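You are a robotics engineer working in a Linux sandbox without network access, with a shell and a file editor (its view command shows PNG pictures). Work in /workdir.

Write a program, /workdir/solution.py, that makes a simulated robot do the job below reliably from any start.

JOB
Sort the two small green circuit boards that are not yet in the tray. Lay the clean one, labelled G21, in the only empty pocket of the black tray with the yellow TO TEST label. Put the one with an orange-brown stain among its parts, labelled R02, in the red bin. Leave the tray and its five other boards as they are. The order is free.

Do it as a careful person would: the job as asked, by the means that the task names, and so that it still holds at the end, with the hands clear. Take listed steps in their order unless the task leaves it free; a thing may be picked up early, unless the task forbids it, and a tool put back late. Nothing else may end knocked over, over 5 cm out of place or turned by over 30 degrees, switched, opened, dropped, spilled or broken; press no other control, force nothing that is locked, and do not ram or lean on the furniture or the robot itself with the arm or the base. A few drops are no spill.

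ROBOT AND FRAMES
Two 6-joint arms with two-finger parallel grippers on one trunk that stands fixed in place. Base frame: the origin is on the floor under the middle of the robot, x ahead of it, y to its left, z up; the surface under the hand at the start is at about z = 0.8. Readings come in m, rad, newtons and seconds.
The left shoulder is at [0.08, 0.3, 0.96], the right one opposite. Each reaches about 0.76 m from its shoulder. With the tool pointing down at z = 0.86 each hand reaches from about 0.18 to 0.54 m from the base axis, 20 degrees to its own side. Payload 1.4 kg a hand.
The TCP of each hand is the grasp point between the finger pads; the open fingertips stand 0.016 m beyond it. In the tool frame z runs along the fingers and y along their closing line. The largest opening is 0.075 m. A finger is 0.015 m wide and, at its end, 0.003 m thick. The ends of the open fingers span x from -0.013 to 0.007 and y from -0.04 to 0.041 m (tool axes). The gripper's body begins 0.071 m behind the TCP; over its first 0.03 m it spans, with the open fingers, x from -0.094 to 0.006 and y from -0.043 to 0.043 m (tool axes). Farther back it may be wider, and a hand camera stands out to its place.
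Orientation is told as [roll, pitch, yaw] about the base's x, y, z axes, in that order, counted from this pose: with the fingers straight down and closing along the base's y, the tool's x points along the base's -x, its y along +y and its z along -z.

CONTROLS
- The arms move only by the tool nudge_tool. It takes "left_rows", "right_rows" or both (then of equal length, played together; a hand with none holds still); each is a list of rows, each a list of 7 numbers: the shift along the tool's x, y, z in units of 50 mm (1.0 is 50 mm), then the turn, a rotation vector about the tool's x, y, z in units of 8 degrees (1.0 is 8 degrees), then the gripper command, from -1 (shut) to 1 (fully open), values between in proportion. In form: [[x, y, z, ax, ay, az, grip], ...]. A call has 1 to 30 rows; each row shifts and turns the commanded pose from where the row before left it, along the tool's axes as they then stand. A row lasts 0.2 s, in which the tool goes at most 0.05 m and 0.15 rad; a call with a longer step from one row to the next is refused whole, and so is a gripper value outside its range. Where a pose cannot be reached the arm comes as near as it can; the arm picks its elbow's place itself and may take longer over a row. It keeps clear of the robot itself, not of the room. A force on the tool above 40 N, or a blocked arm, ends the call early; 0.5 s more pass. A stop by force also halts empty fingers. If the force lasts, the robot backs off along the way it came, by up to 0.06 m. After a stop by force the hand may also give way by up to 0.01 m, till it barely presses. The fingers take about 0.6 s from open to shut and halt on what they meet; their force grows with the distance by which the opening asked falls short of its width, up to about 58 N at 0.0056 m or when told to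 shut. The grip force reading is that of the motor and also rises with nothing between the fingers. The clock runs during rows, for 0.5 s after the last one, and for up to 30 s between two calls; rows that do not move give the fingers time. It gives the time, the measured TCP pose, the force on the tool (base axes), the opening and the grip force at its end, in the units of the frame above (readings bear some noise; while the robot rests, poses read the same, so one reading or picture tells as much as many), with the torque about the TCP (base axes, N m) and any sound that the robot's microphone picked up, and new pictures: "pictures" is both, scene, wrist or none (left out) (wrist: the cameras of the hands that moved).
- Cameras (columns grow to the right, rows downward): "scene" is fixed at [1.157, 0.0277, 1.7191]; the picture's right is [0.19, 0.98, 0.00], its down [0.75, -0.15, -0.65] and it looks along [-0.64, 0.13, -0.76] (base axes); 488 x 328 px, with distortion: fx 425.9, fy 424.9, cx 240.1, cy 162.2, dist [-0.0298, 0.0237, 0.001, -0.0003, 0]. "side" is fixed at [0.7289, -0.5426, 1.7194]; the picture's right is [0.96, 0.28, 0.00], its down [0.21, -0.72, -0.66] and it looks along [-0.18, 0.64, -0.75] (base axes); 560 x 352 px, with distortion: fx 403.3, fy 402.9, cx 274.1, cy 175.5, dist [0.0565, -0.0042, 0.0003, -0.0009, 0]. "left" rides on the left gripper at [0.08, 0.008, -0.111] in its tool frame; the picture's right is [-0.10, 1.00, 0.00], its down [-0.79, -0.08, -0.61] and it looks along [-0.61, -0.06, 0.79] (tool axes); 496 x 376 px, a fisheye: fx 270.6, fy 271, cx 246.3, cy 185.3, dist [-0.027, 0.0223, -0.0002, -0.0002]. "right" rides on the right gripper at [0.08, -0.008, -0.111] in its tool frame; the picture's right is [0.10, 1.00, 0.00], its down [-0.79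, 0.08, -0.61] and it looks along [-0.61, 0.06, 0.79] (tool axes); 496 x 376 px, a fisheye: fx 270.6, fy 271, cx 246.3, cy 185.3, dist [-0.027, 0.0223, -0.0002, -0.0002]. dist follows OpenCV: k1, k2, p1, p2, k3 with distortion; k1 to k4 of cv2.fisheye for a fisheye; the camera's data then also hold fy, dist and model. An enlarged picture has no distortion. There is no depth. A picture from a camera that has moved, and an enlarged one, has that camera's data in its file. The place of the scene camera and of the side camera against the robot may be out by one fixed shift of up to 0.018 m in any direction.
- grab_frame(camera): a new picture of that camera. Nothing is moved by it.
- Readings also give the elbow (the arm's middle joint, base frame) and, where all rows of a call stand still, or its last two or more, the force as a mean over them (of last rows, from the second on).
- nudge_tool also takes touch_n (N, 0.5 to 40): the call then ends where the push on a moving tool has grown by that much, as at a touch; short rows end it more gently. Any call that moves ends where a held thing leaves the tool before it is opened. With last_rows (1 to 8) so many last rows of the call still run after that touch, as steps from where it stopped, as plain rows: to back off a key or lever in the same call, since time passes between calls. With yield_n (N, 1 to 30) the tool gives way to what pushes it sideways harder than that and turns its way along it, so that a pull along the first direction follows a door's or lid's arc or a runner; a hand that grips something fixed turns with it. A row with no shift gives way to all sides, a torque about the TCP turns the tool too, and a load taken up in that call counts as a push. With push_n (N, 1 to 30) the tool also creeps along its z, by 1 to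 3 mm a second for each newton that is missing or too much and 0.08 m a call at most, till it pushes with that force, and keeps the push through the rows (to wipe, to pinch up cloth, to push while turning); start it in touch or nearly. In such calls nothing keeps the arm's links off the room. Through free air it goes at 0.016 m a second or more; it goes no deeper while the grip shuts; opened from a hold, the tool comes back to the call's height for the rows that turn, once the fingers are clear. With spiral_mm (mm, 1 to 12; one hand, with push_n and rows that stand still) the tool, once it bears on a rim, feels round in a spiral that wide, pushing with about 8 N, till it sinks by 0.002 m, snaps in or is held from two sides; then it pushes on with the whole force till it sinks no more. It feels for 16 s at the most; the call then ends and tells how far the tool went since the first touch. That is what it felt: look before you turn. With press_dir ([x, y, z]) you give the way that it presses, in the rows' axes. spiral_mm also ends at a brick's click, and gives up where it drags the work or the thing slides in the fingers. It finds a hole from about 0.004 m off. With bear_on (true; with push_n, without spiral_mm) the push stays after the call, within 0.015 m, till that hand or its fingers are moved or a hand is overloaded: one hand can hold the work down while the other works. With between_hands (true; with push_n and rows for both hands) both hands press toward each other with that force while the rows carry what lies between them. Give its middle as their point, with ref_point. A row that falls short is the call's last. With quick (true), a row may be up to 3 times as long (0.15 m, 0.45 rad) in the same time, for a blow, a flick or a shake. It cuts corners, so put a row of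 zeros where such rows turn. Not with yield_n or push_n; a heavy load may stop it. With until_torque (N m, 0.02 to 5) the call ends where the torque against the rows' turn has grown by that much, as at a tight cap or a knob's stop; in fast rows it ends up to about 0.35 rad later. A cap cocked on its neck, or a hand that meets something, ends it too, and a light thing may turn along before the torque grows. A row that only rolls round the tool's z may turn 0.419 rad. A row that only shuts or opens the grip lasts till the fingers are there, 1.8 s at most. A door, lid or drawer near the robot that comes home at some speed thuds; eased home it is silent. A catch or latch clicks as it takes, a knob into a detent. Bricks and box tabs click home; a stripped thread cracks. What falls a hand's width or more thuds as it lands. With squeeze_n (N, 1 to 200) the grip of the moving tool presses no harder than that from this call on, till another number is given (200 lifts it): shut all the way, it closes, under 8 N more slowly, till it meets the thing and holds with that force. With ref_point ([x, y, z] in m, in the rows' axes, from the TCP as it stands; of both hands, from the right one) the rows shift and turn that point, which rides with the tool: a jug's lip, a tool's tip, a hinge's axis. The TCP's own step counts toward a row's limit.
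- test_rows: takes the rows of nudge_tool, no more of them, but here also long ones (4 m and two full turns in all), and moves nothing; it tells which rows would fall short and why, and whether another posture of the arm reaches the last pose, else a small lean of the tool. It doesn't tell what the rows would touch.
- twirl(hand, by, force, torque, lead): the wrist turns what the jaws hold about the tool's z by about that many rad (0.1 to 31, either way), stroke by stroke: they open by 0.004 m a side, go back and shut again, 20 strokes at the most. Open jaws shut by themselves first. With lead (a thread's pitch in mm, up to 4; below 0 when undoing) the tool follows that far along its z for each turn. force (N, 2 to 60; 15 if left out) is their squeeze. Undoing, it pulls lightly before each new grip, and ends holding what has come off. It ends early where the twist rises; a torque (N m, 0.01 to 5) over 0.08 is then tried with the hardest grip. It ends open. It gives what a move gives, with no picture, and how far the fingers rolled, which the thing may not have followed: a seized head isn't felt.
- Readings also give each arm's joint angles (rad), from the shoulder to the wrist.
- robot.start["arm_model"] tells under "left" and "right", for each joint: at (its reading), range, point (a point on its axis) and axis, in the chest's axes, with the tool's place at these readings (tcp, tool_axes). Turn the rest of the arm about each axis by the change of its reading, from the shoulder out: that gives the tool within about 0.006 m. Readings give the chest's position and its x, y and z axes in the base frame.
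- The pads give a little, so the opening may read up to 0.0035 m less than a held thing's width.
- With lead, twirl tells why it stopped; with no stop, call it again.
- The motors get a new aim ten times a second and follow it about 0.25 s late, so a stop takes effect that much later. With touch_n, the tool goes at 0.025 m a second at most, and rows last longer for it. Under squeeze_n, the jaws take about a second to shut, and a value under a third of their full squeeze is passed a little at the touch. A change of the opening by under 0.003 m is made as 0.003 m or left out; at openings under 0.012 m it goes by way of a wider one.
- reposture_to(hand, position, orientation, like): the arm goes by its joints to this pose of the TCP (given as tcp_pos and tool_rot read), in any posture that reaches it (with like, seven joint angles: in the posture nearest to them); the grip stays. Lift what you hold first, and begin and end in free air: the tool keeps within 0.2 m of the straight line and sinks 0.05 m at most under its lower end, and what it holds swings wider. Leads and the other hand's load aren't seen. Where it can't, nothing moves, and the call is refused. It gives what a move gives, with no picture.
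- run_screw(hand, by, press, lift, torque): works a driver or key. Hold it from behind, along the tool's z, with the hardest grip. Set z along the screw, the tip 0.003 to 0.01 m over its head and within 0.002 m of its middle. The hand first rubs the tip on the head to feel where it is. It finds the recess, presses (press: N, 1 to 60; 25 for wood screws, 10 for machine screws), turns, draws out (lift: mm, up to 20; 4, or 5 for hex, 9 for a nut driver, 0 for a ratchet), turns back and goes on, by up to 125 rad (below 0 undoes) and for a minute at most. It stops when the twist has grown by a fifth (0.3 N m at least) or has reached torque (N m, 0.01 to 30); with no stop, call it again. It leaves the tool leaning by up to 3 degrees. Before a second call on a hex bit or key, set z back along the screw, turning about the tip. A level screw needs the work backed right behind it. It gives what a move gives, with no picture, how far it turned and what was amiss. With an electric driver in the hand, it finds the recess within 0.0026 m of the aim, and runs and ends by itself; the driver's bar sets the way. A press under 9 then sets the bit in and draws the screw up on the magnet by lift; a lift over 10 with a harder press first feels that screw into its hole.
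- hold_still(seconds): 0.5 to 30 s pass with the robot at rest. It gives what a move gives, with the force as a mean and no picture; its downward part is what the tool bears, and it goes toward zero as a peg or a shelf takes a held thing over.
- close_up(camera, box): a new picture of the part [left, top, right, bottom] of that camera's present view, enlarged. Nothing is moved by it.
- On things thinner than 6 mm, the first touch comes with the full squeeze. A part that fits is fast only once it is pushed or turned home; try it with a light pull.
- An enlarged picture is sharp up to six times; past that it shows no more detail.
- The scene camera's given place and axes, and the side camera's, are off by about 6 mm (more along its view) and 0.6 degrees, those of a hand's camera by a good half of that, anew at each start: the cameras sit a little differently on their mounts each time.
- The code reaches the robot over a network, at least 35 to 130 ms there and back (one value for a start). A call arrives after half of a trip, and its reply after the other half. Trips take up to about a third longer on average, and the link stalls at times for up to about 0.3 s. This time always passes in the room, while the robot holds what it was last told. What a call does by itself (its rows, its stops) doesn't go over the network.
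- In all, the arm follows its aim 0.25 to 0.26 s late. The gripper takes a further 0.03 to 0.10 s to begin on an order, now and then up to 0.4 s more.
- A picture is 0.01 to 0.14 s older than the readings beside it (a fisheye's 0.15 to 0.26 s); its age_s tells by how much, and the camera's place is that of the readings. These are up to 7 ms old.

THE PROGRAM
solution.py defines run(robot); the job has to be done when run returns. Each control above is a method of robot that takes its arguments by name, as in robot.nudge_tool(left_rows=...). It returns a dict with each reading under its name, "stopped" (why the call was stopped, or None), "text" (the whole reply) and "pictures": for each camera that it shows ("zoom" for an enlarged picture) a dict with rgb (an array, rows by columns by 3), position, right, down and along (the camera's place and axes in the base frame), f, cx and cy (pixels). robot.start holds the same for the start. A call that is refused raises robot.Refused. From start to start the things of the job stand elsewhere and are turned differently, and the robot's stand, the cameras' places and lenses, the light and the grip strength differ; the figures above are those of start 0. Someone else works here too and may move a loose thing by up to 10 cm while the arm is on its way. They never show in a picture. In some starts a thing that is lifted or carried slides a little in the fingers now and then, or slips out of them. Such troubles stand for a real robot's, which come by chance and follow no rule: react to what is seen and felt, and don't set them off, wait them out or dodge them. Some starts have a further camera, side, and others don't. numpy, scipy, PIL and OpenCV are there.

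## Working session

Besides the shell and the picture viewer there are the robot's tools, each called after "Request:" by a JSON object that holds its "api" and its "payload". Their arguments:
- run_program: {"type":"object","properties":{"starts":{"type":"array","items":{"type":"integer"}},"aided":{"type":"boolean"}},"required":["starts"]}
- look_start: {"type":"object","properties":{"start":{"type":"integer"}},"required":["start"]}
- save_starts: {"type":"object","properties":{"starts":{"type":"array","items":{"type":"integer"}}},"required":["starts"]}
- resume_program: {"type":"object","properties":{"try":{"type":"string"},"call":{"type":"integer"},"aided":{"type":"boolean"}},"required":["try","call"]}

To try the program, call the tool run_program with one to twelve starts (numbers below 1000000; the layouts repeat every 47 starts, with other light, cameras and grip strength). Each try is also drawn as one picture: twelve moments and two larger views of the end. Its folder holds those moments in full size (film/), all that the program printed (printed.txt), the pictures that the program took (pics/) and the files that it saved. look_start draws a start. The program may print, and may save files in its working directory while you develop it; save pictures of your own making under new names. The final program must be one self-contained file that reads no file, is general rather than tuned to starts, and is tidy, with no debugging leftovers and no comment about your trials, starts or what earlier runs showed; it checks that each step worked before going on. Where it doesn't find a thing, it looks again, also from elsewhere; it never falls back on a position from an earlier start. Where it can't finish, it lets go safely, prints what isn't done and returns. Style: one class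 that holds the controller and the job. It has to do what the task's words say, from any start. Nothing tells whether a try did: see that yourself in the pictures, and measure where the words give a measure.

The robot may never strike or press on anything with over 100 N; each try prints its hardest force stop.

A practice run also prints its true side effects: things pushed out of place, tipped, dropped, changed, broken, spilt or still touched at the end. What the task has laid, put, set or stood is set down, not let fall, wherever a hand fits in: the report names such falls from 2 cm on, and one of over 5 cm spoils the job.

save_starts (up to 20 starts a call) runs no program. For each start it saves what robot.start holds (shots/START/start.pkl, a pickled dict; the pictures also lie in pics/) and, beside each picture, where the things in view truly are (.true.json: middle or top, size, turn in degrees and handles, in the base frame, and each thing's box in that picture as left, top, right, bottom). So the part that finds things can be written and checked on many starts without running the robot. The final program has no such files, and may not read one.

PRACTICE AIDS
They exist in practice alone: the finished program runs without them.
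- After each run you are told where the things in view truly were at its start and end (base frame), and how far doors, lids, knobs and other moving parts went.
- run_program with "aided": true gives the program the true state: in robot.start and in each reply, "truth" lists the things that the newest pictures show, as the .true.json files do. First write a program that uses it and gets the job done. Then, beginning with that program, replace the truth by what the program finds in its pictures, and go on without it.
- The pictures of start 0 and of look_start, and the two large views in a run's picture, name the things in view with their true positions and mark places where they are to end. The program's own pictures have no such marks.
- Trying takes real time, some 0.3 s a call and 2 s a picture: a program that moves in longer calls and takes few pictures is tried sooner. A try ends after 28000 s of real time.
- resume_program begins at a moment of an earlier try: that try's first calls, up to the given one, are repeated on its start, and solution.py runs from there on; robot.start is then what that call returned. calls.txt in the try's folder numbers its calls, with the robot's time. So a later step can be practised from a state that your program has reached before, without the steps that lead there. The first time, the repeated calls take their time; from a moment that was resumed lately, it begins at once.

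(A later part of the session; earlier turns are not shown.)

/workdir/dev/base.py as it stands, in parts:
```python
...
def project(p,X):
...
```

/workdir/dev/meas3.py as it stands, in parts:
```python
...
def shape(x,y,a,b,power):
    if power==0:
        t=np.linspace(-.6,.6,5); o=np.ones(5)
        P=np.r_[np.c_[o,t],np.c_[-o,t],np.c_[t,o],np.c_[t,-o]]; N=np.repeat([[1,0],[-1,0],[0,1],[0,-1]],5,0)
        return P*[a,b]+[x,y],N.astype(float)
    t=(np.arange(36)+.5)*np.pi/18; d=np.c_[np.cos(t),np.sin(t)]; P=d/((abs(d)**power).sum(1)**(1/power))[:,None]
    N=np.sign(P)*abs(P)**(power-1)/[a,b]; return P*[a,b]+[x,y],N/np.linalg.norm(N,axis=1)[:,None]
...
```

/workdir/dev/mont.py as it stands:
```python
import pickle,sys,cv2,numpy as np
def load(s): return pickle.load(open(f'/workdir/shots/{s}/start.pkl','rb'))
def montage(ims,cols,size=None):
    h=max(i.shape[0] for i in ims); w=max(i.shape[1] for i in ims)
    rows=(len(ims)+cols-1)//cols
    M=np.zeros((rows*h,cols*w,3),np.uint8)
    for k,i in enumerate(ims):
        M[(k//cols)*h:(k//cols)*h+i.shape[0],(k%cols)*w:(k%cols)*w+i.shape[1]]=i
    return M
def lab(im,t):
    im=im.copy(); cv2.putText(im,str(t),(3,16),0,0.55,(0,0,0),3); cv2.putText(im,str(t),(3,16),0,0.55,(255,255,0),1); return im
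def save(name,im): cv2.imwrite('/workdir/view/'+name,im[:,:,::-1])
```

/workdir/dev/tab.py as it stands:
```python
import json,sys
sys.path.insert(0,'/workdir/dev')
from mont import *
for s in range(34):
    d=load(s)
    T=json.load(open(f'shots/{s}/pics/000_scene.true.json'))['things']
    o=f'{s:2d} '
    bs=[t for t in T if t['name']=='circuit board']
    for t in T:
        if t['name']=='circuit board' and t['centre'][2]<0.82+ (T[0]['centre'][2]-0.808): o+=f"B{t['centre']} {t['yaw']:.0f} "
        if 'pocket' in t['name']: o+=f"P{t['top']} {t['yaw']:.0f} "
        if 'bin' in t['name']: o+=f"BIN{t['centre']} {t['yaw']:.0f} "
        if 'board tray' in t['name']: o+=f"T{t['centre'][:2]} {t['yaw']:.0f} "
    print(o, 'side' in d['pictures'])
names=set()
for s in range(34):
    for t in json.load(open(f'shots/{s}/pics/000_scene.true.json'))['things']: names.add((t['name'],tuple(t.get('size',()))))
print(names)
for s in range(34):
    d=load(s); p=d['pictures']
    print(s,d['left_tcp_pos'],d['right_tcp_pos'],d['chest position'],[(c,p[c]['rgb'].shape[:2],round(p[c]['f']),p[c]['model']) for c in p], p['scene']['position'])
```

```bash
cd /workdir; cat dev/meas6.py; cat solution.py; python dev/tab.py 2>/dev/null | head -50
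```

```text
import sys; sys.path.insert(0,'/workdir/dev')
from vis import *; from mont import *
KN=np.array([0,26,60.]); KF=np.array([0,12,26,46.])
def model(th):
    X=[];N=[];T=[]
    for s in (-1,1):
        for dz in np.r_[3:24:3,29:60:4]:
            sl=(np.interp(dz+.1,KN,th[:3])-np.interp(dz,KN,th[:3]))/.1
            X.append([6,s*(37.5+np.interp(dz,KN,th[:3])),th[7]-dz]); N.append([0,s,sl]); T.append([0,s*sl,-1])
        for dz in np.r_[3:46:3]:
            X.append([np.interp(dz,KF,th[3:7]),s*37.5,th[7]-dz]); N.append([0,-s,0]); T.append([-.93,0,-1])
        for k in range(3): X.append([6,s*(38.6+.3*k),th[8]]); N.append([0,0,1]); T.append([0,1,0])
    return np.array(X)/1e3,np.array(N,float),np.array(T,float)
def edges(p,X,N,T,reach):
    g=cv2.GaussianBlur(grey(p),(0,0),.8); u=project(p,X); tg=project(p,X+1e-4*T)-u; n=np.c_[tg[:,1],-tg[:,0]]/np.linalg.norm(tg,axis=1)[:,None]
    n*=np.sign(((project(p,X+1e-4*N)-u)*n).sum(1))[:,None]; o=np.arange(-reach,reach,.125); Q=(u[:,None]+o[:,None]*n[:,None]).astype(np.float32)
    v=cv2.remap(g,Q[...,0],Q[...,1],cv2.INTER_CUBIC); d=v[:,16:]-v[:,:-16]; j=d.argmax(1); return u+o[j+8][:,None]*n,n,(d.max(1)>1)&(j>0)&(j<d.shape[1]-1)
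P=[]
for h in ('left','right'):
  for s in range(34):
    d=load(s); p=d['pictures'][h]; a,A=np.array(d[h+'_tcp_pos']),rpy2R(d[h+'_tool_rot'])
    P.append(dict(p,position=A.T@(p['position']-a),right=A.T@p['right'],down=A.T@p['down'],along=A.T@p['along']))
th=np.array([2.7,7.5,22,-8,-19,-31,-45,16.,16.]); D=np.zeros((len(P),3))
def res(i,X,d,O): return ((project(P[i],X+d/1e3)-O[0])*O[1]).sum(1)
for it,reach in enumerate((18,12,8,6,4,4,4,4,4,4)):
    X,N,T=model(th); O=[edges(p,X+D[i]/1e3,N,T,reach) for i,p in enumerate(P)]; sc=max(reach/6,.4)
    for k in range(4):
        X=model(th)[0]; Xs=[model(th+e*.01)[0] for e in np.eye(9)]
        n=9+3*len(P); H=np.zeros((n,n)); b=np.zeros(n); q=[]; RR=[]
        for i in range(len(P)):
            r=res(i,X,D[i],O[i]); q.append((O[i][2]&(abs(r)<1)).mean()); RR.append(np.where(O[i][2],r,np.nan))
            J=np.stack([(res(i,x,D[i],O[i])-r)/.01*(it>2)*(q[-1]>.7) for x in Xs]+[(res(i,X,D[i]+e*.01,O[i])-r)/.01 for e in np.eye(3)],1)
            w=O[i][2]/(1+(r/sc)**2)**2; ix=np.r_[:9,9+3*i:12+3*i]; H[np.ix_(ix,ix)]+=J.T@(w[:,None]*J); b[ix]-=J.T@(w*r)
        good=np.array(q)>.8; pr=np.r_[np.zeros(9),np.ones(3*len(P))*.01]; H+=np.diag(pr+np.r_[np.ones(9)*.01,np.zeros(3*len(P))]); b-=pr*np.r_[np.zeros(9),D.ravel()]
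        if it>2:
          for a in range(3):
            c=np.zeros(n); c[9+a::3]=good/good.sum(); H+=1e3*np.outer(c,c); b-=1e3*c*D[good,a].mean()
        v=np.linalg.solve(H,b); th=th+v[:9]; D+=v[9:].reshape(-1,3)
    print(it,good.sum(),th.round(2),D[good].mean(0).round(2),D[good].std(0).round(2))
print(np.nanmedian(np.array(RR)[good],0).round(1)); print(np.round(q,2))
import sys; sys.path.insert(0,'/workdir/dev')
from vis import *
def run(robot):
  s=Dev(robot); h='left'
  try:
    s.move('right',[.25,-.4,1.0]); s.move(h,[.4,.3,1.0])
    P=np.array([.52,.16,1.08]); e=unit(s.pics['scene']['position']-P-[-.05,0,.05]); z=unit(np.cross([0,1,0],e)); z*=np.sign(z[0]); y=np.cross(z,-e); R=np.c_[-e,y,z]
    for a,g in ((0,1),(np.pi/2,1),(-np.pi/2,1),(0,.5),(0,-1)):
        Q=R@Rz(a); p=P+R@[-.044,0,0]-Q@[-.044,0,0]; print(ik(h,p,Q)); s.move(h,p,Q,grip=g,rest=3); s.settle(h,p,Q,n=2); s.show(h)
        s.zoom('scene',p+Q@[-.03,0,-.04],.08); s.zoom('scene',p+Q@[-.03,0,-.13],.18); s.frame(h); s.call('close_up','fing',camera=h,box=[150,100,350,250])
  finally: s.dump()
 0 B[0.647, 0.118, 0.808] -108 P[0.63, -0.148, 0.832] 180 B[0.414, 0.176, 0.805] -63 BIN[0.728, 0.313, 0.862] -69 T[0.704, -0.2] 180  True
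 1 B[0.577, 0.002, 0.808] -86 P[0.629, -0.248, 0.832] 180 B[0.444, 0.118, 0.805] 122 BIN[0.72, 0.195, 0.862] -71 T[0.703, -0.3] 180  True
 2 B[0.58, -0.081, 0.808] -118 P[0.546, -0.248, 0.832] 180 B[0.441, 0.13, 0.805] -117 BIN[0.747, 0.222, 0.862] -69 T[0.62, -0.3] 180  True
 3 B[0.3, -0.015, 0.808] -109 P[0.378, -0.198, 0.832] 180 B[0.338, 0.255, 0.805] -92 BIN[0.629, 0.154, 0.862] 43 T[0.452, -0.25] 180  True
 4 B[0.563, 0.051, 0.808] 17 P[0.496, -0.19, 0.832] 180 B[0.384, 0.184, 0.805] 114 BIN[0.571, 0.258, 0.862] 27 T[0.57, -0.242] 180  True
 5 B[0.58, 0.001, 0.808] 177 P[0.576, -0.198, 0.832] 180 B[0.378, 0.228, 0.805] 20 BIN[0.807, 0.11, 0.862] 6 T[0.65, -0.25] 180  True
 6 B[0.416, 0.056, 0.808] 76 P[0.496, -0.145, 0.832] 180 B[0.379, 0.201, 0.805] 62 BIN[0.569, 0.285, 0.862] -91 T[0.57, -0.197] 180  True
 7 B[0.452, -0.135, 0.808] -136 P[0.496, -0.32, 0.832] 180 B[0.366, 0.123, 0.805] 69 BIN[0.609, 0.163, 0.862] 46 T[0.57, -0.372] 180  True
 8 B[0.518, 0.021, 0.808] 21 P[0.496, -0.166, 0.832] 180 B[0.407, 0.302, 0.805] -4 BIN[0.563, 0.335, 0.862] -10 T[0.57, -0.218] 180  True
 9 B[0.699, 0.079, 0.808] -139 P[0.666, -0.148, 0.832] 180 B[0.588, 0.253, 0.805] -44 BIN[0.821, 0.279, 0.862] 116 T[0.74, -0.2] 180  True
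10 B[0.345, -0.035, 0.808] -65 P[0.439, -0.298, 0.832] 180 B[0.295, 0.167, 0.805] 104 BIN[0.704, 0.069, 0.862] -125 T[0.513, -0.35] 180  True
11 B[0.53, 0.044, 0.808] 2 P[0.565, -0.198, 0.832] 180 B[0.358, 0.104, 0.805] 137 BIN[0.779, 0.216, 0.862] 6 T[0.639, -0.25] 180  True
12 B[0.517, -0.085, 0.808] 166 P[0.546, -0.302, 0.832] 180 B[0.427, 0.091, 0.805] 173 BIN[0.801, 0.067, 0.862] 119 T[0.62, -0.354] 180  True
13 B[0.646, 0.005, 0.808] -143 P[0.617, -0.148, 0.832] 180 B[0.427, 0.324, 0.805] 157 BIN[0.649, 0.321, 0.862] 88 T[0.691, -0.2] 180  True
14 B[0.359, -0.043, 0.808] -7 P[0.446, -0.213, 0.832] 180 B[0.375, 0.233, 0.805] -123 BIN[0.608, 0.218, 0.862] 87 T[0.52, -0.265] 180  True
15 B[0.586, -0.007, 0.808] 41 P[0.593, -0.148, 0.832] 180 B[0.409, 0.273, 0.805] -85 BIN[0.672, 0.305, 0.862] 61 T[0.667, -0.2] 180  True
16 B[0.522, -0.09, 0.808] 132 P[0.54, -0.298, 0.832] 180 B[0.426, 0.197, 0.805] -71 BIN[0.681, 0.155, 0.862] -67 T[0.614, -0.35] 180  True
17 B[0.511, 0.155, 0.808] -7 P[0.496, -0.109, 0.832] 180 B[0.473, 0.275, 0.805] 106 BIN[0.677, 0.274, 0.862] 89 T[0.57, -0.161] 180  True
18 B[0.661, 0.011, 0.808] -113 P[0.599, -0.198, 0.832] 180 B[0.542, 0.249, 0.805] -37 BIN[0.768, 0.28, 0.862] 176 T[0.673, -0.25] 180  True
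19 B[0.418, 0.065, 0.808] -130 P[0.496, -0.097, 0.832] 180 B[0.466, 0.252, 0.805] -25 BIN[0.708, 0.305, 0.862] -83 T[0.57, -0.149] 180  True
20 B[0.62, -0.082, 0.808] -17 P[0.546, -0.256, 0.832] 180 B[0.449, 0.149, 0.805] 84 BIN[0.777, 0.175, 0.862] 115 T[0.62, -0.308] 180  True
21 B[0.501, -0.025, 0.808] -27 P[0.496, -0.234, 0.832] 180 B[0.423, 0.17, 0.805] 118 BIN[0.74, 0.201, 0.862] -21 T[0.57, -0.286] 180  True
22 B[0.344, -0.038, 0.808] 96 P[0.415, -0.198, 0.832] 180 B[0.285, 0.283, 0.805] 8 BIN[0.655, 0.199, 0.862] -102 T[0.489, -0.25] 180  True
23 B[0.467, 0.077, 0.808] -179 P[0.556, -0.148, 0.832] 180 B[0.368, 0.196, 0.805] -8 BIN[0.635, 0.296, 0.862] -151 T[0.63, -0.2] 180  True
24 B[0.4, 0.041, 0.808] -99 P[0.488, -0.198, 0.832] 180 B[0.407, 0.25, 0.805] -166 BIN[0.752, 0.236, 0.862] -99 T[0.562, -0.25] 180  True
25 B[0.52, 0.066, 0.808] 135 P[0.496, -0.103, 0.832] 180 B[0.385, 0.325, 0.805] -99 BIN[0.582, 0.384, 0.862] -7 T[0.57, -0.155] 180  True
26 B[0.541, 0.066, 0.808] 119 P[0.549, -0.148, 0.832] 180 B[0.371, 0.232, 0.805] -115 BIN[0.79, 0.273, 0.862] -16 T[0.623, -0.2] 180  True
27 B[0.522, -0.017, 0.808] -56 P[0.536, -0.198, 0.832] 180 B[0.429, 0.144, 0.805] 69 BIN[0.707, 0.232, 0.862] 102 T[0.61, -0.25] 180  True
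28 B[0.41, 0.02, 0.808] 18 P[0.485, -0.198, 0.832] 180 B[0.417, 0.185, 0.805] -38 BIN[0.702, 0.213, 0.862] 171 T[0.559, -0.25] 180  True
29 B[0.622, -0.079, 0.808] -44 P[0.546, -0.27, 0.832] 180 B[0.395, 0.071, 0.805] -104 BIN[0.651, 0.252, 0.862] 87 T[0.62, -0.322] 180  True
30 B[0.47, 0.031, 0.808] 97 P[0.456, -0.198, 0.832] 180 B[0.303, 0.165, 0.805] -66 BIN[0.735, 0.224, 0.862] -143 T[0.53, -0.25] 180  True
31 B[0.31, -0.034, 0.808] -32 P[0.384, -0.198, 0.832] 180 B[0.328, 0.234, 0.805] 10 BIN[0.511, 0.284, 0.862] -153 T[0.458, -0.25] 180  True
32 B[0.576, 0.088, 0.808] 3 P[0.523, -0.148, 0.832] 180 B[0.394, 0.328, 0.805] -170 BIN[0.667, 0.273, 0.862] -63 T[0.597, -0.2] 180  True
33 B[0.481, 0.046, 0.808] -122 P[0.525, -0.198, 0.832] 180 B[0.345, 0.251, 0.805] 47 BIN[0.55, 0.284, 0.862] 24 T[0.599, -0.25] 180  True
{('near tester power switch', ()), ('sponge', ()), ('circuit board', (0.056, 0.084, 0.01)), ('nest brush', (0.044, 0.022, 0.048)), ('near tester reset button', ()), ('small board tray', (0.267, 0.258, 0.065)), ('rework mat', (0.26, 0.2, 0.003)), ('near tester start button', ()), ('reject bin', (0.15, 0.235, 0.125)), ('feed tray free pocket', (0.061, 0.089))}
0 [0.3966, 0.3013, 0.8858] [0.3963, -0.3008, 0.8845] [-0.0, 0.0002, 0.9601] [('scene', (328, 488), 426, 'radial'), ('right', (376, 496), 271, 'fisheye'), ('left', (376, 496), 271, 'fisheye'), ('side', (352, 560), 403, 'radial')] [1.157  0.0277 1.7191]
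1 [0.3977, 0.2998, 0.8847] [0.3967, -0.3026, 0.8844] [-0.0001, -0.0001, 0.9601] [('scene', (328, 488), 370, 'radial'), ('right', (376, 496), 271, 'fisheye'), ('left', (376, 496), 271, 'fisheye'), ('side', (352, 560), 366, 'radial')] [1.0796 0.0297 1.7221]
2 [0.3973, 0.303, 0.8858] [0.3968, -0.3007, 0.8846] [-0.0, 0.0001, 0.9601] [('scene', (328, 488), 285, 'radial'), ('right', (376, 496), 271, 'fisheye'), ('left', (376, 496), 271, 'fisheye'), ('side', (352, 560), 436, 'radial')] [1.0154 0.3245 1.7381]
3 [0.3966, 0.2999, 0.8849] [0.3936, -0.2978, 0.8844] [0.0002, -0.0002, 0.96] [('scene', (328, 488), 426, 'radial'), ('right', (376, 496), 271, 'fisheye'), ('left', (376, 496), 271, 'fisheye'), ('side', (352, 560), 379, 'radial')] [ 0.8987 -0.3842  1.6754]
4 [0.3991, 0.2997, 0.886] [0.398, -0.301, 0.8848] [0.0, 0.0002, 0.9601] [('scene', (328, 488), 382, 'radial'), ('right', (376, 496), 271, 'fisheye'), ('left', (376, 496), 271, 'fisheye'), ('side', (352, 560), 406, 'radial')] [ 0.8044 -0.4362  1.6594]
5 [0.3974, 0.3036, 0.8851] [0.3945, -0.3011, 0.8848] [-0.0001, -0.0001, 0.9601] [('scene', (328, 488), 403, 'radial'), ('right', (376, 496), 271, 'fisheye'), ('left', (376, 496), 271, 'fisheye'), ('side', (352, 560), 468, 'radial')] [ 0.8624 -0.6896  1.4584]
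6 [0.3072, 0.2977, 0.8848] [0.3962, -0.2992, 0.8842] [0.0002, 0.0002, 0.96] [('scene', (328, 488), 426, 'radial'), ('right', (376, 496), 271, 'fisheye'), ('left', (376, 496), 271, 'fisheye'), ('side', (352, 560), 468, 'radial')] [ 1.079  -0.6883  1.7549]
7 [0.3985, 0.3032, 0.8846] [0.3979, -0.301, 0.8845] [-0.0002, 0.0001, 0.9598] [('scene', (328, 488), 320, 'radial'), ('right', (376, 496), 271, 'fisheye'), ('left', (376, 496), 271, 'fisheye'), ('side', (352, 560), 390, 'radial')] [0.9227 0.5156 1.5397]
8 [0.3975, 0.2989, 0.8867] [0.3994, -0.3003, 0.8863] [0.0001, -0.0001, 0.9598] [('scene', (328, 488), 369, 'radial'), ('right', (376, 496), 271, 'fisheye'), ('left', (376, 496), 271, 'fisheye'), ('side', (352, 560), 440, 'radial')] [ 0.9353 -0.4997  1.4609]
9 [0.3991, 0.2994, 0.8866] [0.3969, -0.3001, 0.8842] [0.0001, 0.0001, 0.96] [('scene', (328, 488), 426, 'radial'), ('right', (376, 496), 271, 'fisheye'), ('left', (376, 496), 271, 'fisheye'), ('side', (352, 560), 468, 'radial')] [ 1.1438 -0.3785  1.6564]
10 [0.3942, 0.3032, 0.8904] [0.3983, -0.3009, 0.8857] [0.0, 0.0001, 0.9598] [('scene', (328, 488), 409, 'radial'), ('right', (376, 496), 271, 'fisheye'), ('left', (376, 496), 271, 'fisheye'), ('side', (352, 560), 329, 'radial')] [ 1.0568 -0.2423  1.6405]
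11 [0.3978, 0.2968, 0.8864] [0.3974, -0.3006, 0.8854] [0.0, 0.0001, 0.9601] [('scene', (328, 488), 424, 'radial'), ('right', (376, 496), 271, 'fisheye'), ('left', (376, 496), 271, 'fisheye'), ('side', (352, 560), 321, 'radial')] [ 1.0628 -0.0706  1.7596]
12 [0.3978, 0.299, 0.8851] [0.3974, -0.303, 0.8843] [0.0002, -0.0001, 0.96] [('scene', (328, 488), 426, 'radial'), ('right', (376, 496), 271, 'fisheye'), ('left', (376, 496), 271, 'fisheye'), ('side', (352, 560), 468, 'radial')] [ 1.2088 -0.3852  1.4929]
13 [0.3995, 0.3028, 0.8842] [0.3942, -0.2994, 0.8842] [-0.0001, 0.0, 0.96] [('scene', (328, 488), 401, 'radial'), ('right', (376, 496), 271, 'fisheye'), ('left', (376, 496), 271, 'fisheye'), ('side', (352, 560), 468, 'radial')] [1.1107 0.2268 1.635 ]
14 [0.3968, 0.3012, 0.8864] [0.3981, -0.3005, 0.8859] [-0.0001, -0.0001, 0.96] [('scene', (328, 488), 426, 'radial'), ('right', (376, 496), 271, 'fisheye'), ('left', (376, 496), 271, 'fisheye'), ('side', (352, 560), 468, 'radial')] [ 0.8928 -0.3023  1.6939]
```

View /workdir/start0/pics/000_scene.png

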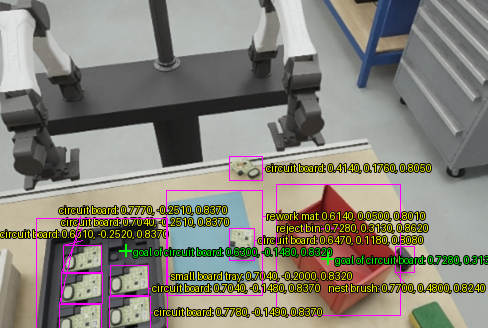

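```bash
cd /workdir; cat > dev/v1.py <<'E'
import sys; sys.path.insert(0,'/workdir/dev')
from mont import *
ims=[]
for s in (0,3,5,9,25,31):
    d=load(s)
    ims+= [lab(d['pictures']['scene']['rgb'],s),d['pictures']['side']['rgb']]
save('a.png',montage(ims,3))
L=pickle.load(open('/workdir/runs/006_start3/log.pkl','rb'))
for i,(n,k,o) in enumerate(L):
    if o.get('pictures'): print(i,n,list(o['pictures']),end='; ')
print(L[0][2].keys()); print(L[0][2]['pictures']['left'].keys())
E
python dev/v1.py; cat shots/0/pics/000_scene.true.json | head -c 1800
```

```text
0 start ['scene', 'right', 'left', 'side']; 2 grab_frame:scene ['scene']; 4 close_up:edge ['zoom']; 7 close_up:edge ['zoom']; 16 close_up:edge ['zoom']; 18 close_up:edge ['zoom']; 19 grab_frame:left ['left']; 20 close_up:scene ['zoom']; 21 close_up:side ['zoom']; 23 close_up:edge ['zoom']; 28 close_up:speaker ['zoom']; 32 close_up:speaker ['zoom']; 38 close_up:speaker ['zoom']; 40 close_up:speaker ['zoom']; 41 grab_frame:left ['left']; 42 close_up:scene ['zoom']; 43 close_up:side ['zoom']; 45 close_up:speaker ['zoom']; 50 close_up:step ['zoom']; 54 close_up:step ['zoom']; 63 close_up:step ['zoom']; 65 close_up:step ['zoom']; 66 grab_frame:left ['left']; 67 close_up:scene ['zoom']; 68 close_up:side ['zoom']; 70 close_up:step ['zoom']; 75 close_up:edge35 ['zoom']; 78 close_up:edge35 ['zoom']; 86 close_up:edge35 ['zoom']; 88 close_up:edge35 ['zoom']; 89 grab_frame:left ['left']; 90 close_up:scene ['zoom']; 91 close_up:side ['zoom']; 93 close_up:edge35 ['zoom']; 96 grab_frame:scene ['scene']; 99 grab_frame:scene ['scene']; dict_keys(['stopped', 'text', 'clock', 'left_tcp_pos', 'left_tool_rot', 'left_contact_force', 'left_moment', 'left_finger_gap', 'left_grasp_force', 'left_joint angles', 'left_elbow', 'right_tcp_pos',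 'right_tool_rot', 'right_contact_force', 'right_moment', 'right_finger_gap', 'right_grasp_force', 'right_joint angles', 'right_elbow', 'chest position', 'chest axes', 'truth', 'pictures', 'arm_model'])
dict_keys(['position', 'right', 'down', 'along', 'f', 'cx', 'cy', 'fy', 'dist', 'model', 'age_s', 'rgb'])
{"time_s": 0.0, "things": [{"name": "circuit board", "centre": [0.647, 0.118, 0.808], "size": [0.056, 0.084, 0.01], "yaw": -108.0, "tilt": 0, "foot_top_z": [0.803, 0.813], "box": [229, 228, 254, 260]}, {"name": "feed tray free pocket", "top": [0.63, -0.148, 0.832], "size": [0.061, 0.089], "yaw": 180.0}, {"name": "circuit board", "centre": [0.414, 0.176, 0.805], "size": [0.056, 0.084, 0.01], "yaw": -63.0, "tilt": 0, "foot_top_z": [0.8, 0.81], "box": [229, 156, 262, 180]}, {"name": "reject bin", "centre": [0.728, 0.313, 0.862], "size": [0.15, 0.235, 0.125], "yaw": -69.0, "tilt": 0, "foot_top_z": [0.8, 0.925], "handles": [[0.621, 0.271, 0.865]], "box": [276, 184, 400, 315]}, {"name": "circuit board", "centre": [0.631, -0.252, 0.837], "size": [0.056, 0.084, 0.01], "yaw": 180.0, "tilt": 0, "foot_top_z": [0.832, 0.842], "box": [63, 245, 101, 273]}, {"name": "circuit board", "centre": [0.704, -0.251, 0.837], "size": [0.056, 0.084, 0.01], "yaw": -180.0, "tilt": 0, "foot_top_z": [0.832, 0.842], "box": [61, 272, 102, 303]}, {"name": "small board tray", "centre": [0.704, -0.2, 0.832], "size": [0.267, 0.258, 0.065], "yaw": 180.0, "tilt": 0, "foot_top_z": [0.8, 0.865], "box": [36, 218, 167, 330]}, {"name": "rework mat", "centre": [0.614, 0.05, 0.801], "size": [0.26, 0.2, 0.003], "yaw": 180.0, "tilt": 0, "foot_top_z": [0.8, 0.803], "box": [166, 190, 262, 295]}, {"name": "circuit board", "centre": [0.704, -0.148, 0.837], "size": [0.056, 0.084, 0.01], "yaw": 180.0, "tilt": 0, "foot_top_z":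 [0.832, 0.842], "box": [110, 265, 148, 295]}, {"name": "circuit board", "centre": [0.777, -0.251, 0.837], "size": [0.056, 0.084, 0.01], "yaw": -180.0, "tilt": 0, "foot_top_z": [0.832, 0.842], "box": [59, 304, 101, 330]}, {"name": "circuit board", "centre": [0.778, -0.149, 0.837], "size": [0.056, 0.08
```

View /workdir/view/a.png

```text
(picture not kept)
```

```bash
cd /workdir; cat > dev/v1.py <<'E'
import sys; sys.path.insert(0,'/workdir/dev')
from mont import *
L=pickle.load(open('/workdir/runs/006_start3/log.pkl','rb'))
ims=[]
for i in (19,28,32,38,40,41,42,43,86,88,89,90):
    p=list(L[i][2]['pictures'].values())[0]; im=p['rgb']; print(i,im.shape,p['f'])
    s=400/max(im.shape[:2]); ims.append(lab(cv2.resize(im,None,fx=s,fy=s,interpolation=cv2.INTER_AREA),f'{i} {L[i][0]}'))
save('a.png',montage(ims,4))
E
python dev/v1.py
```

```text
19 (376, 496, 3) 270.6
28 (496, 496, 3) 563.9
32 (496, 496, 3) 500.9
38 (496, 496, 3) 466.8
40 (496, 496, 3) 456.2
41 (376, 496, 3) 270.6
42 (327, 488, 3) 3089.7
43 (350, 560, 3) 2834.7
86 (496, 496, 3) 452.0
88 (496, 496, 3) 444.0
89 (376, 496, 3) 270.6
90 (327, 488, 3) 3089.7
```

View /workdir/view/a.png

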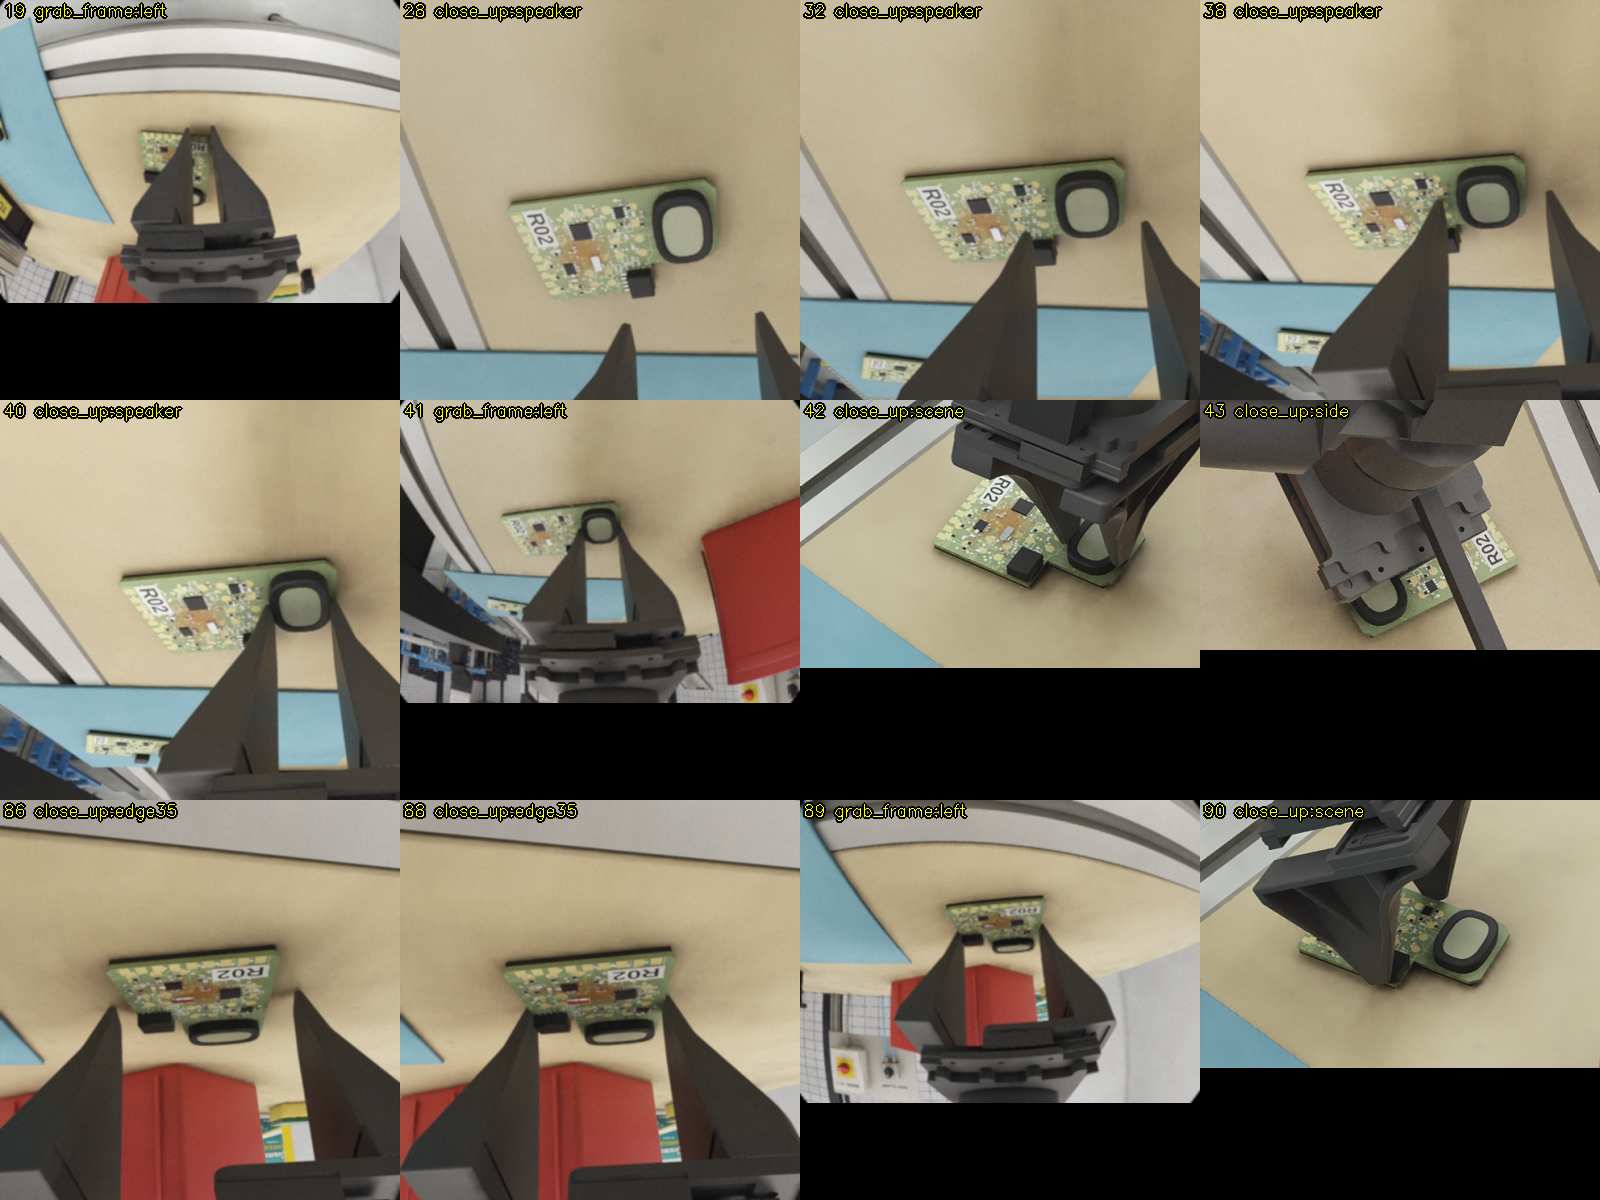

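```bash
cd /workdir; cat > dev/v2.py <<'E'
import sys,json; sys.path.insert(0,'/workdir/dev')
from mont import *; from base import *
ims=[]
for s in range(34):
    d=load(s); out=[]
    for c in ('scene','side'):
        T=json.load(open(f'/workdir/shots/{s}/pics/000_{c}.true.json'))['things']; b=[t for t in T if t['name']=='reject bin']
        if not b: out.append('none'); continue
        b=b[0]; p=d['pictures'][c]; H,W=p['rgb'].shape[:2]
        X=np.array([[i,j,k] for i in(-1,1) for j in(-1,1) for k in(-1,1)])*np.array(b['size'])/2@Rz(np.radians(b['yaw'])).T+b['centre']; u=project(p,X)
        out.append(int(((u>=0)&(u<[W,H])).all(1).sum()))
        if len(ims)<20 and out[-1]==8 and s%2==0:
            m=u.mean(0); k=2.2; im=cv2.warpAffine(p['rgb'],np.array([[k,0,160-k*m[0]],[0,k,160-k*m[1]]]),(320,320),flags=cv2.INTER_CUBIC); ims.append(lab(im,f"{s}{c} {b['yaw']}"))
    print(s,out,end='; ')
save('a.png',montage(ims,5))
E
python dev/v2.py
```

```text
0 [8, 8]; 1 [8, 8]; 2 [8, 8]; 3 [8, 8]; 4 [8, 8]; 5 [8, 8]; 6 [8, 7]; 7 [8, 8]; 8 [8, 7]; 9 [8, 8]; 10 [6, 8]; 11 [7, 8]; 12 [7, 8]; 13 [8, 8]; 14 [8, 8]; 15 [8, 8]; 16 [8, 8]; 17 [8, 8]; 18 [8, 8]; 19 [8, 8]; 20 [8, 8]; 21 [8, 8]; 22 [8, 8]; 23 [8, 8]; 24 [8, 8]; 25 [8, 8]; 26 [8, 8]; 27 [8, 8]; 28 [8, 8]; 29 [8, 8]; 30 [8, 8]; 31 [8, 8]; 32 [8, 8]; 33 [8, 8]; 
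```

View /workdir/view/a.png

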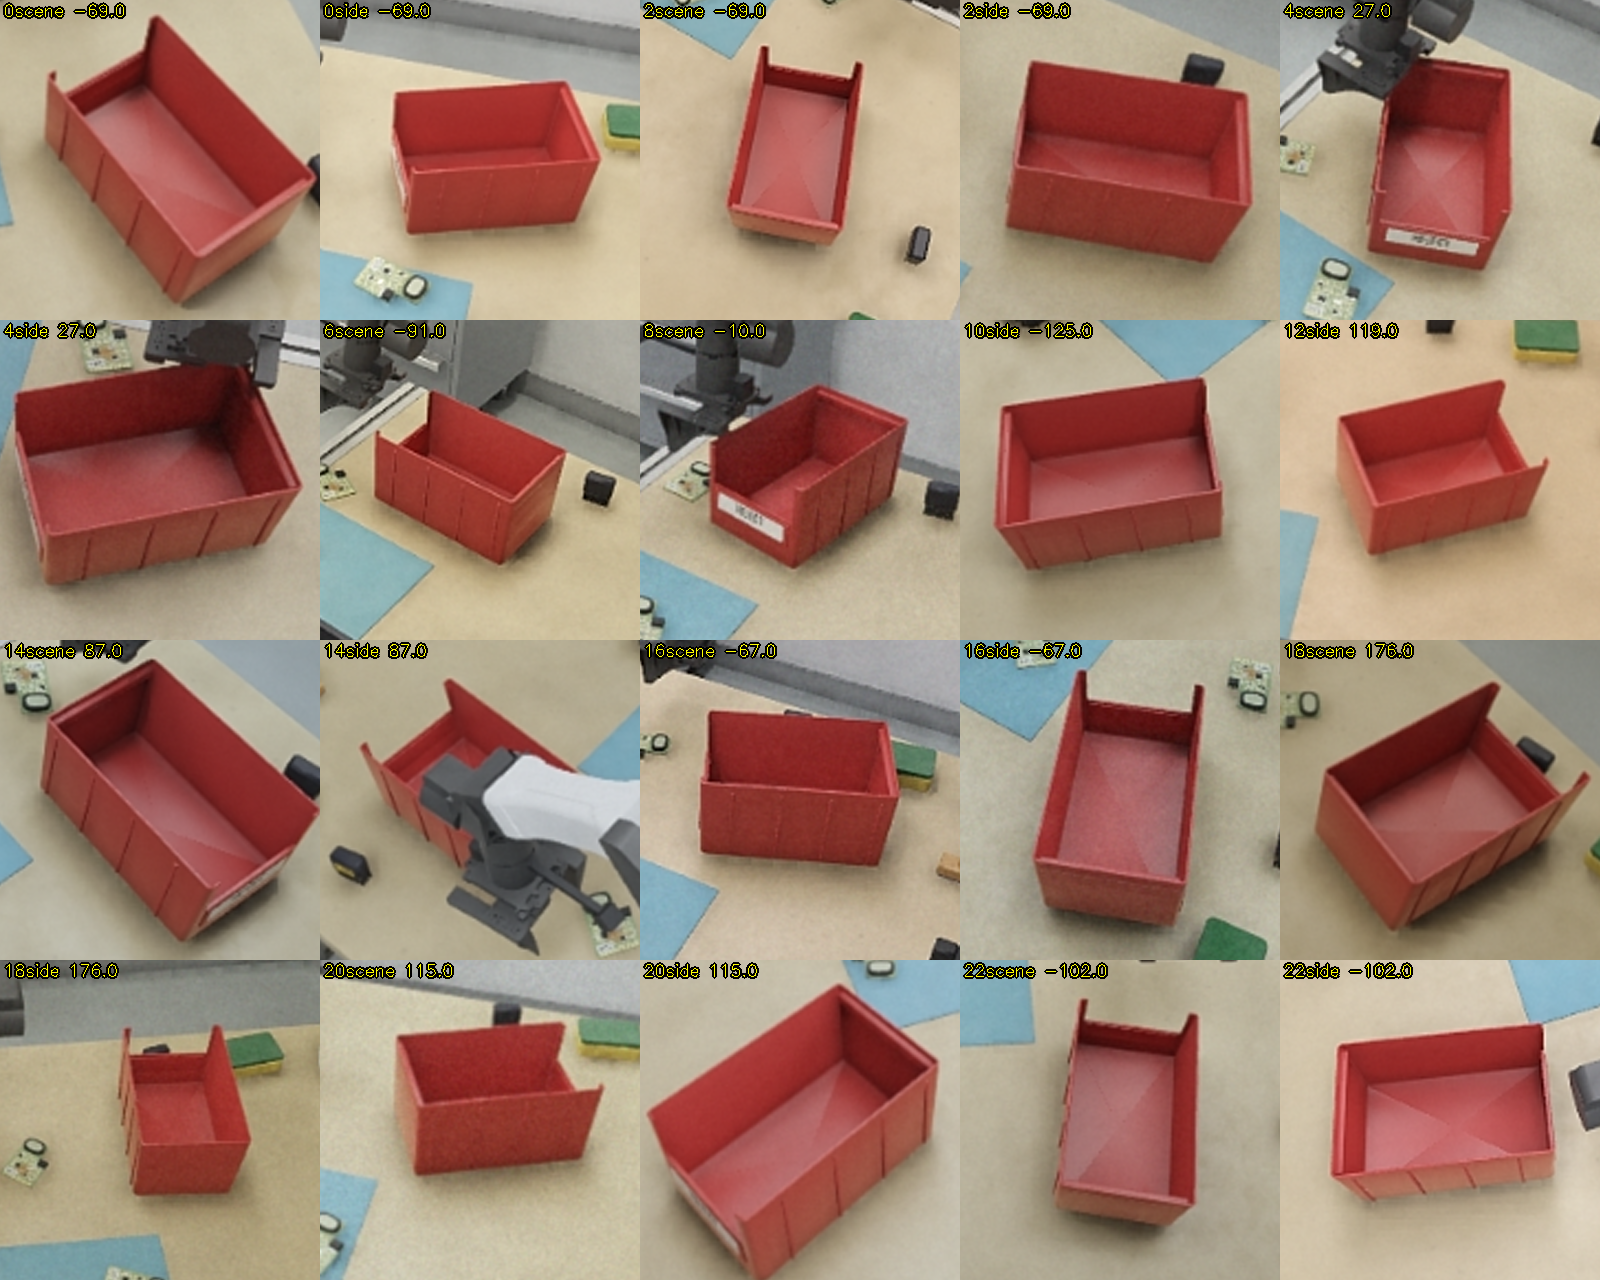

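```bash
cd /workdir; cat > dev/v3.py <<'E'
import sys,json; sys.path.insert(0,'/workdir/dev')
from mont import *; from base import *
def box(im,p,lo,hi,k,col):
    C=np.array([[(lo,hi)[i][0],(lo,hi)[j][1],(lo,hi)[l][2]] for i in(0,1) for j in(0,1) for l in(0,1)])
    for a in range(8):
        for b in (1,2,4):
            if not a&b:
                X=np.linspace(C[a],C[a|b],20); cv2.polylines(im,[((project(p,X)+.5)*k).astype(np.int32)],False,col,1)
ims=[]
for s,c in ((3,'side'),(5,'side'),(25,'scene'),(31,'side')):
    d=load(s); p=d['pictures'][c]; k=1.5; im=cv2.resize(p['rgb'],None,fx=k,fy=k,interpolation=cv2.INTER_CUBIC)
    T=json.load(open(f'/workdir/shots/{s}/pics/000_{c}.true.json'))['things']; t=[t for t in T if t['name']=='small board tray'][0]['centre']
    box(im,p,(-.08,-.4,.8),(.12,.4,.85),k,(0,255,0)); box(im,p,(.25,t[1]-.6,.8),(.9,t[1]-.22,.95),k,(255,0,255)); ims.append(im)
save('a.png',montage(ims,2))
print(json.dumps(load(0)['arm_model']['left'])[:900])
E
python dev/v3.py
```

```text
{"at": [-0.00559, 0.46548, 0.0, 1.627, 1.05051, 1.56451, -0.00541], "range": [[-2.58309, 3.01942], [-1.53589, 2.05949], [0.0, 0.0], [0.03491, 3.05433], [-1.53589, 1.53589], [0.03491, 3.10669], [-2.05949, 2.05949]], "point": [[0.06, 0.3, -0.0409], [0.08, 0.3001, 0.0], [0.08, 0.3001, 0.0], [0.1985, 0.3007, 0.2359], [0.4408, 0.3021, 0.1659], [0.4802, 0.3023, 0.0918], [0.4407, 0.3019, 0.0566]], "axis": [[0.0, 0.0, -1.0], [-0.0056, 1.0, 0.0], [0.0, 0.0, 0.0], [-0.0056, 1.0, 0.0], [-0.0056, 1.0, 0.0], [1.0, 0.0056, -0.0013], [0.0012, 0.0062, 1.0]], "slides": [false, false, false, false, false, false, false], "tcp": [0.3965, 0.3011, -0.0744], "tool_axes": [[-1.0, -0.0002, 0.0012], [-0.0002, 1.0, -0.0062], [-0.0012, -0.0062, -1.0]]}
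```

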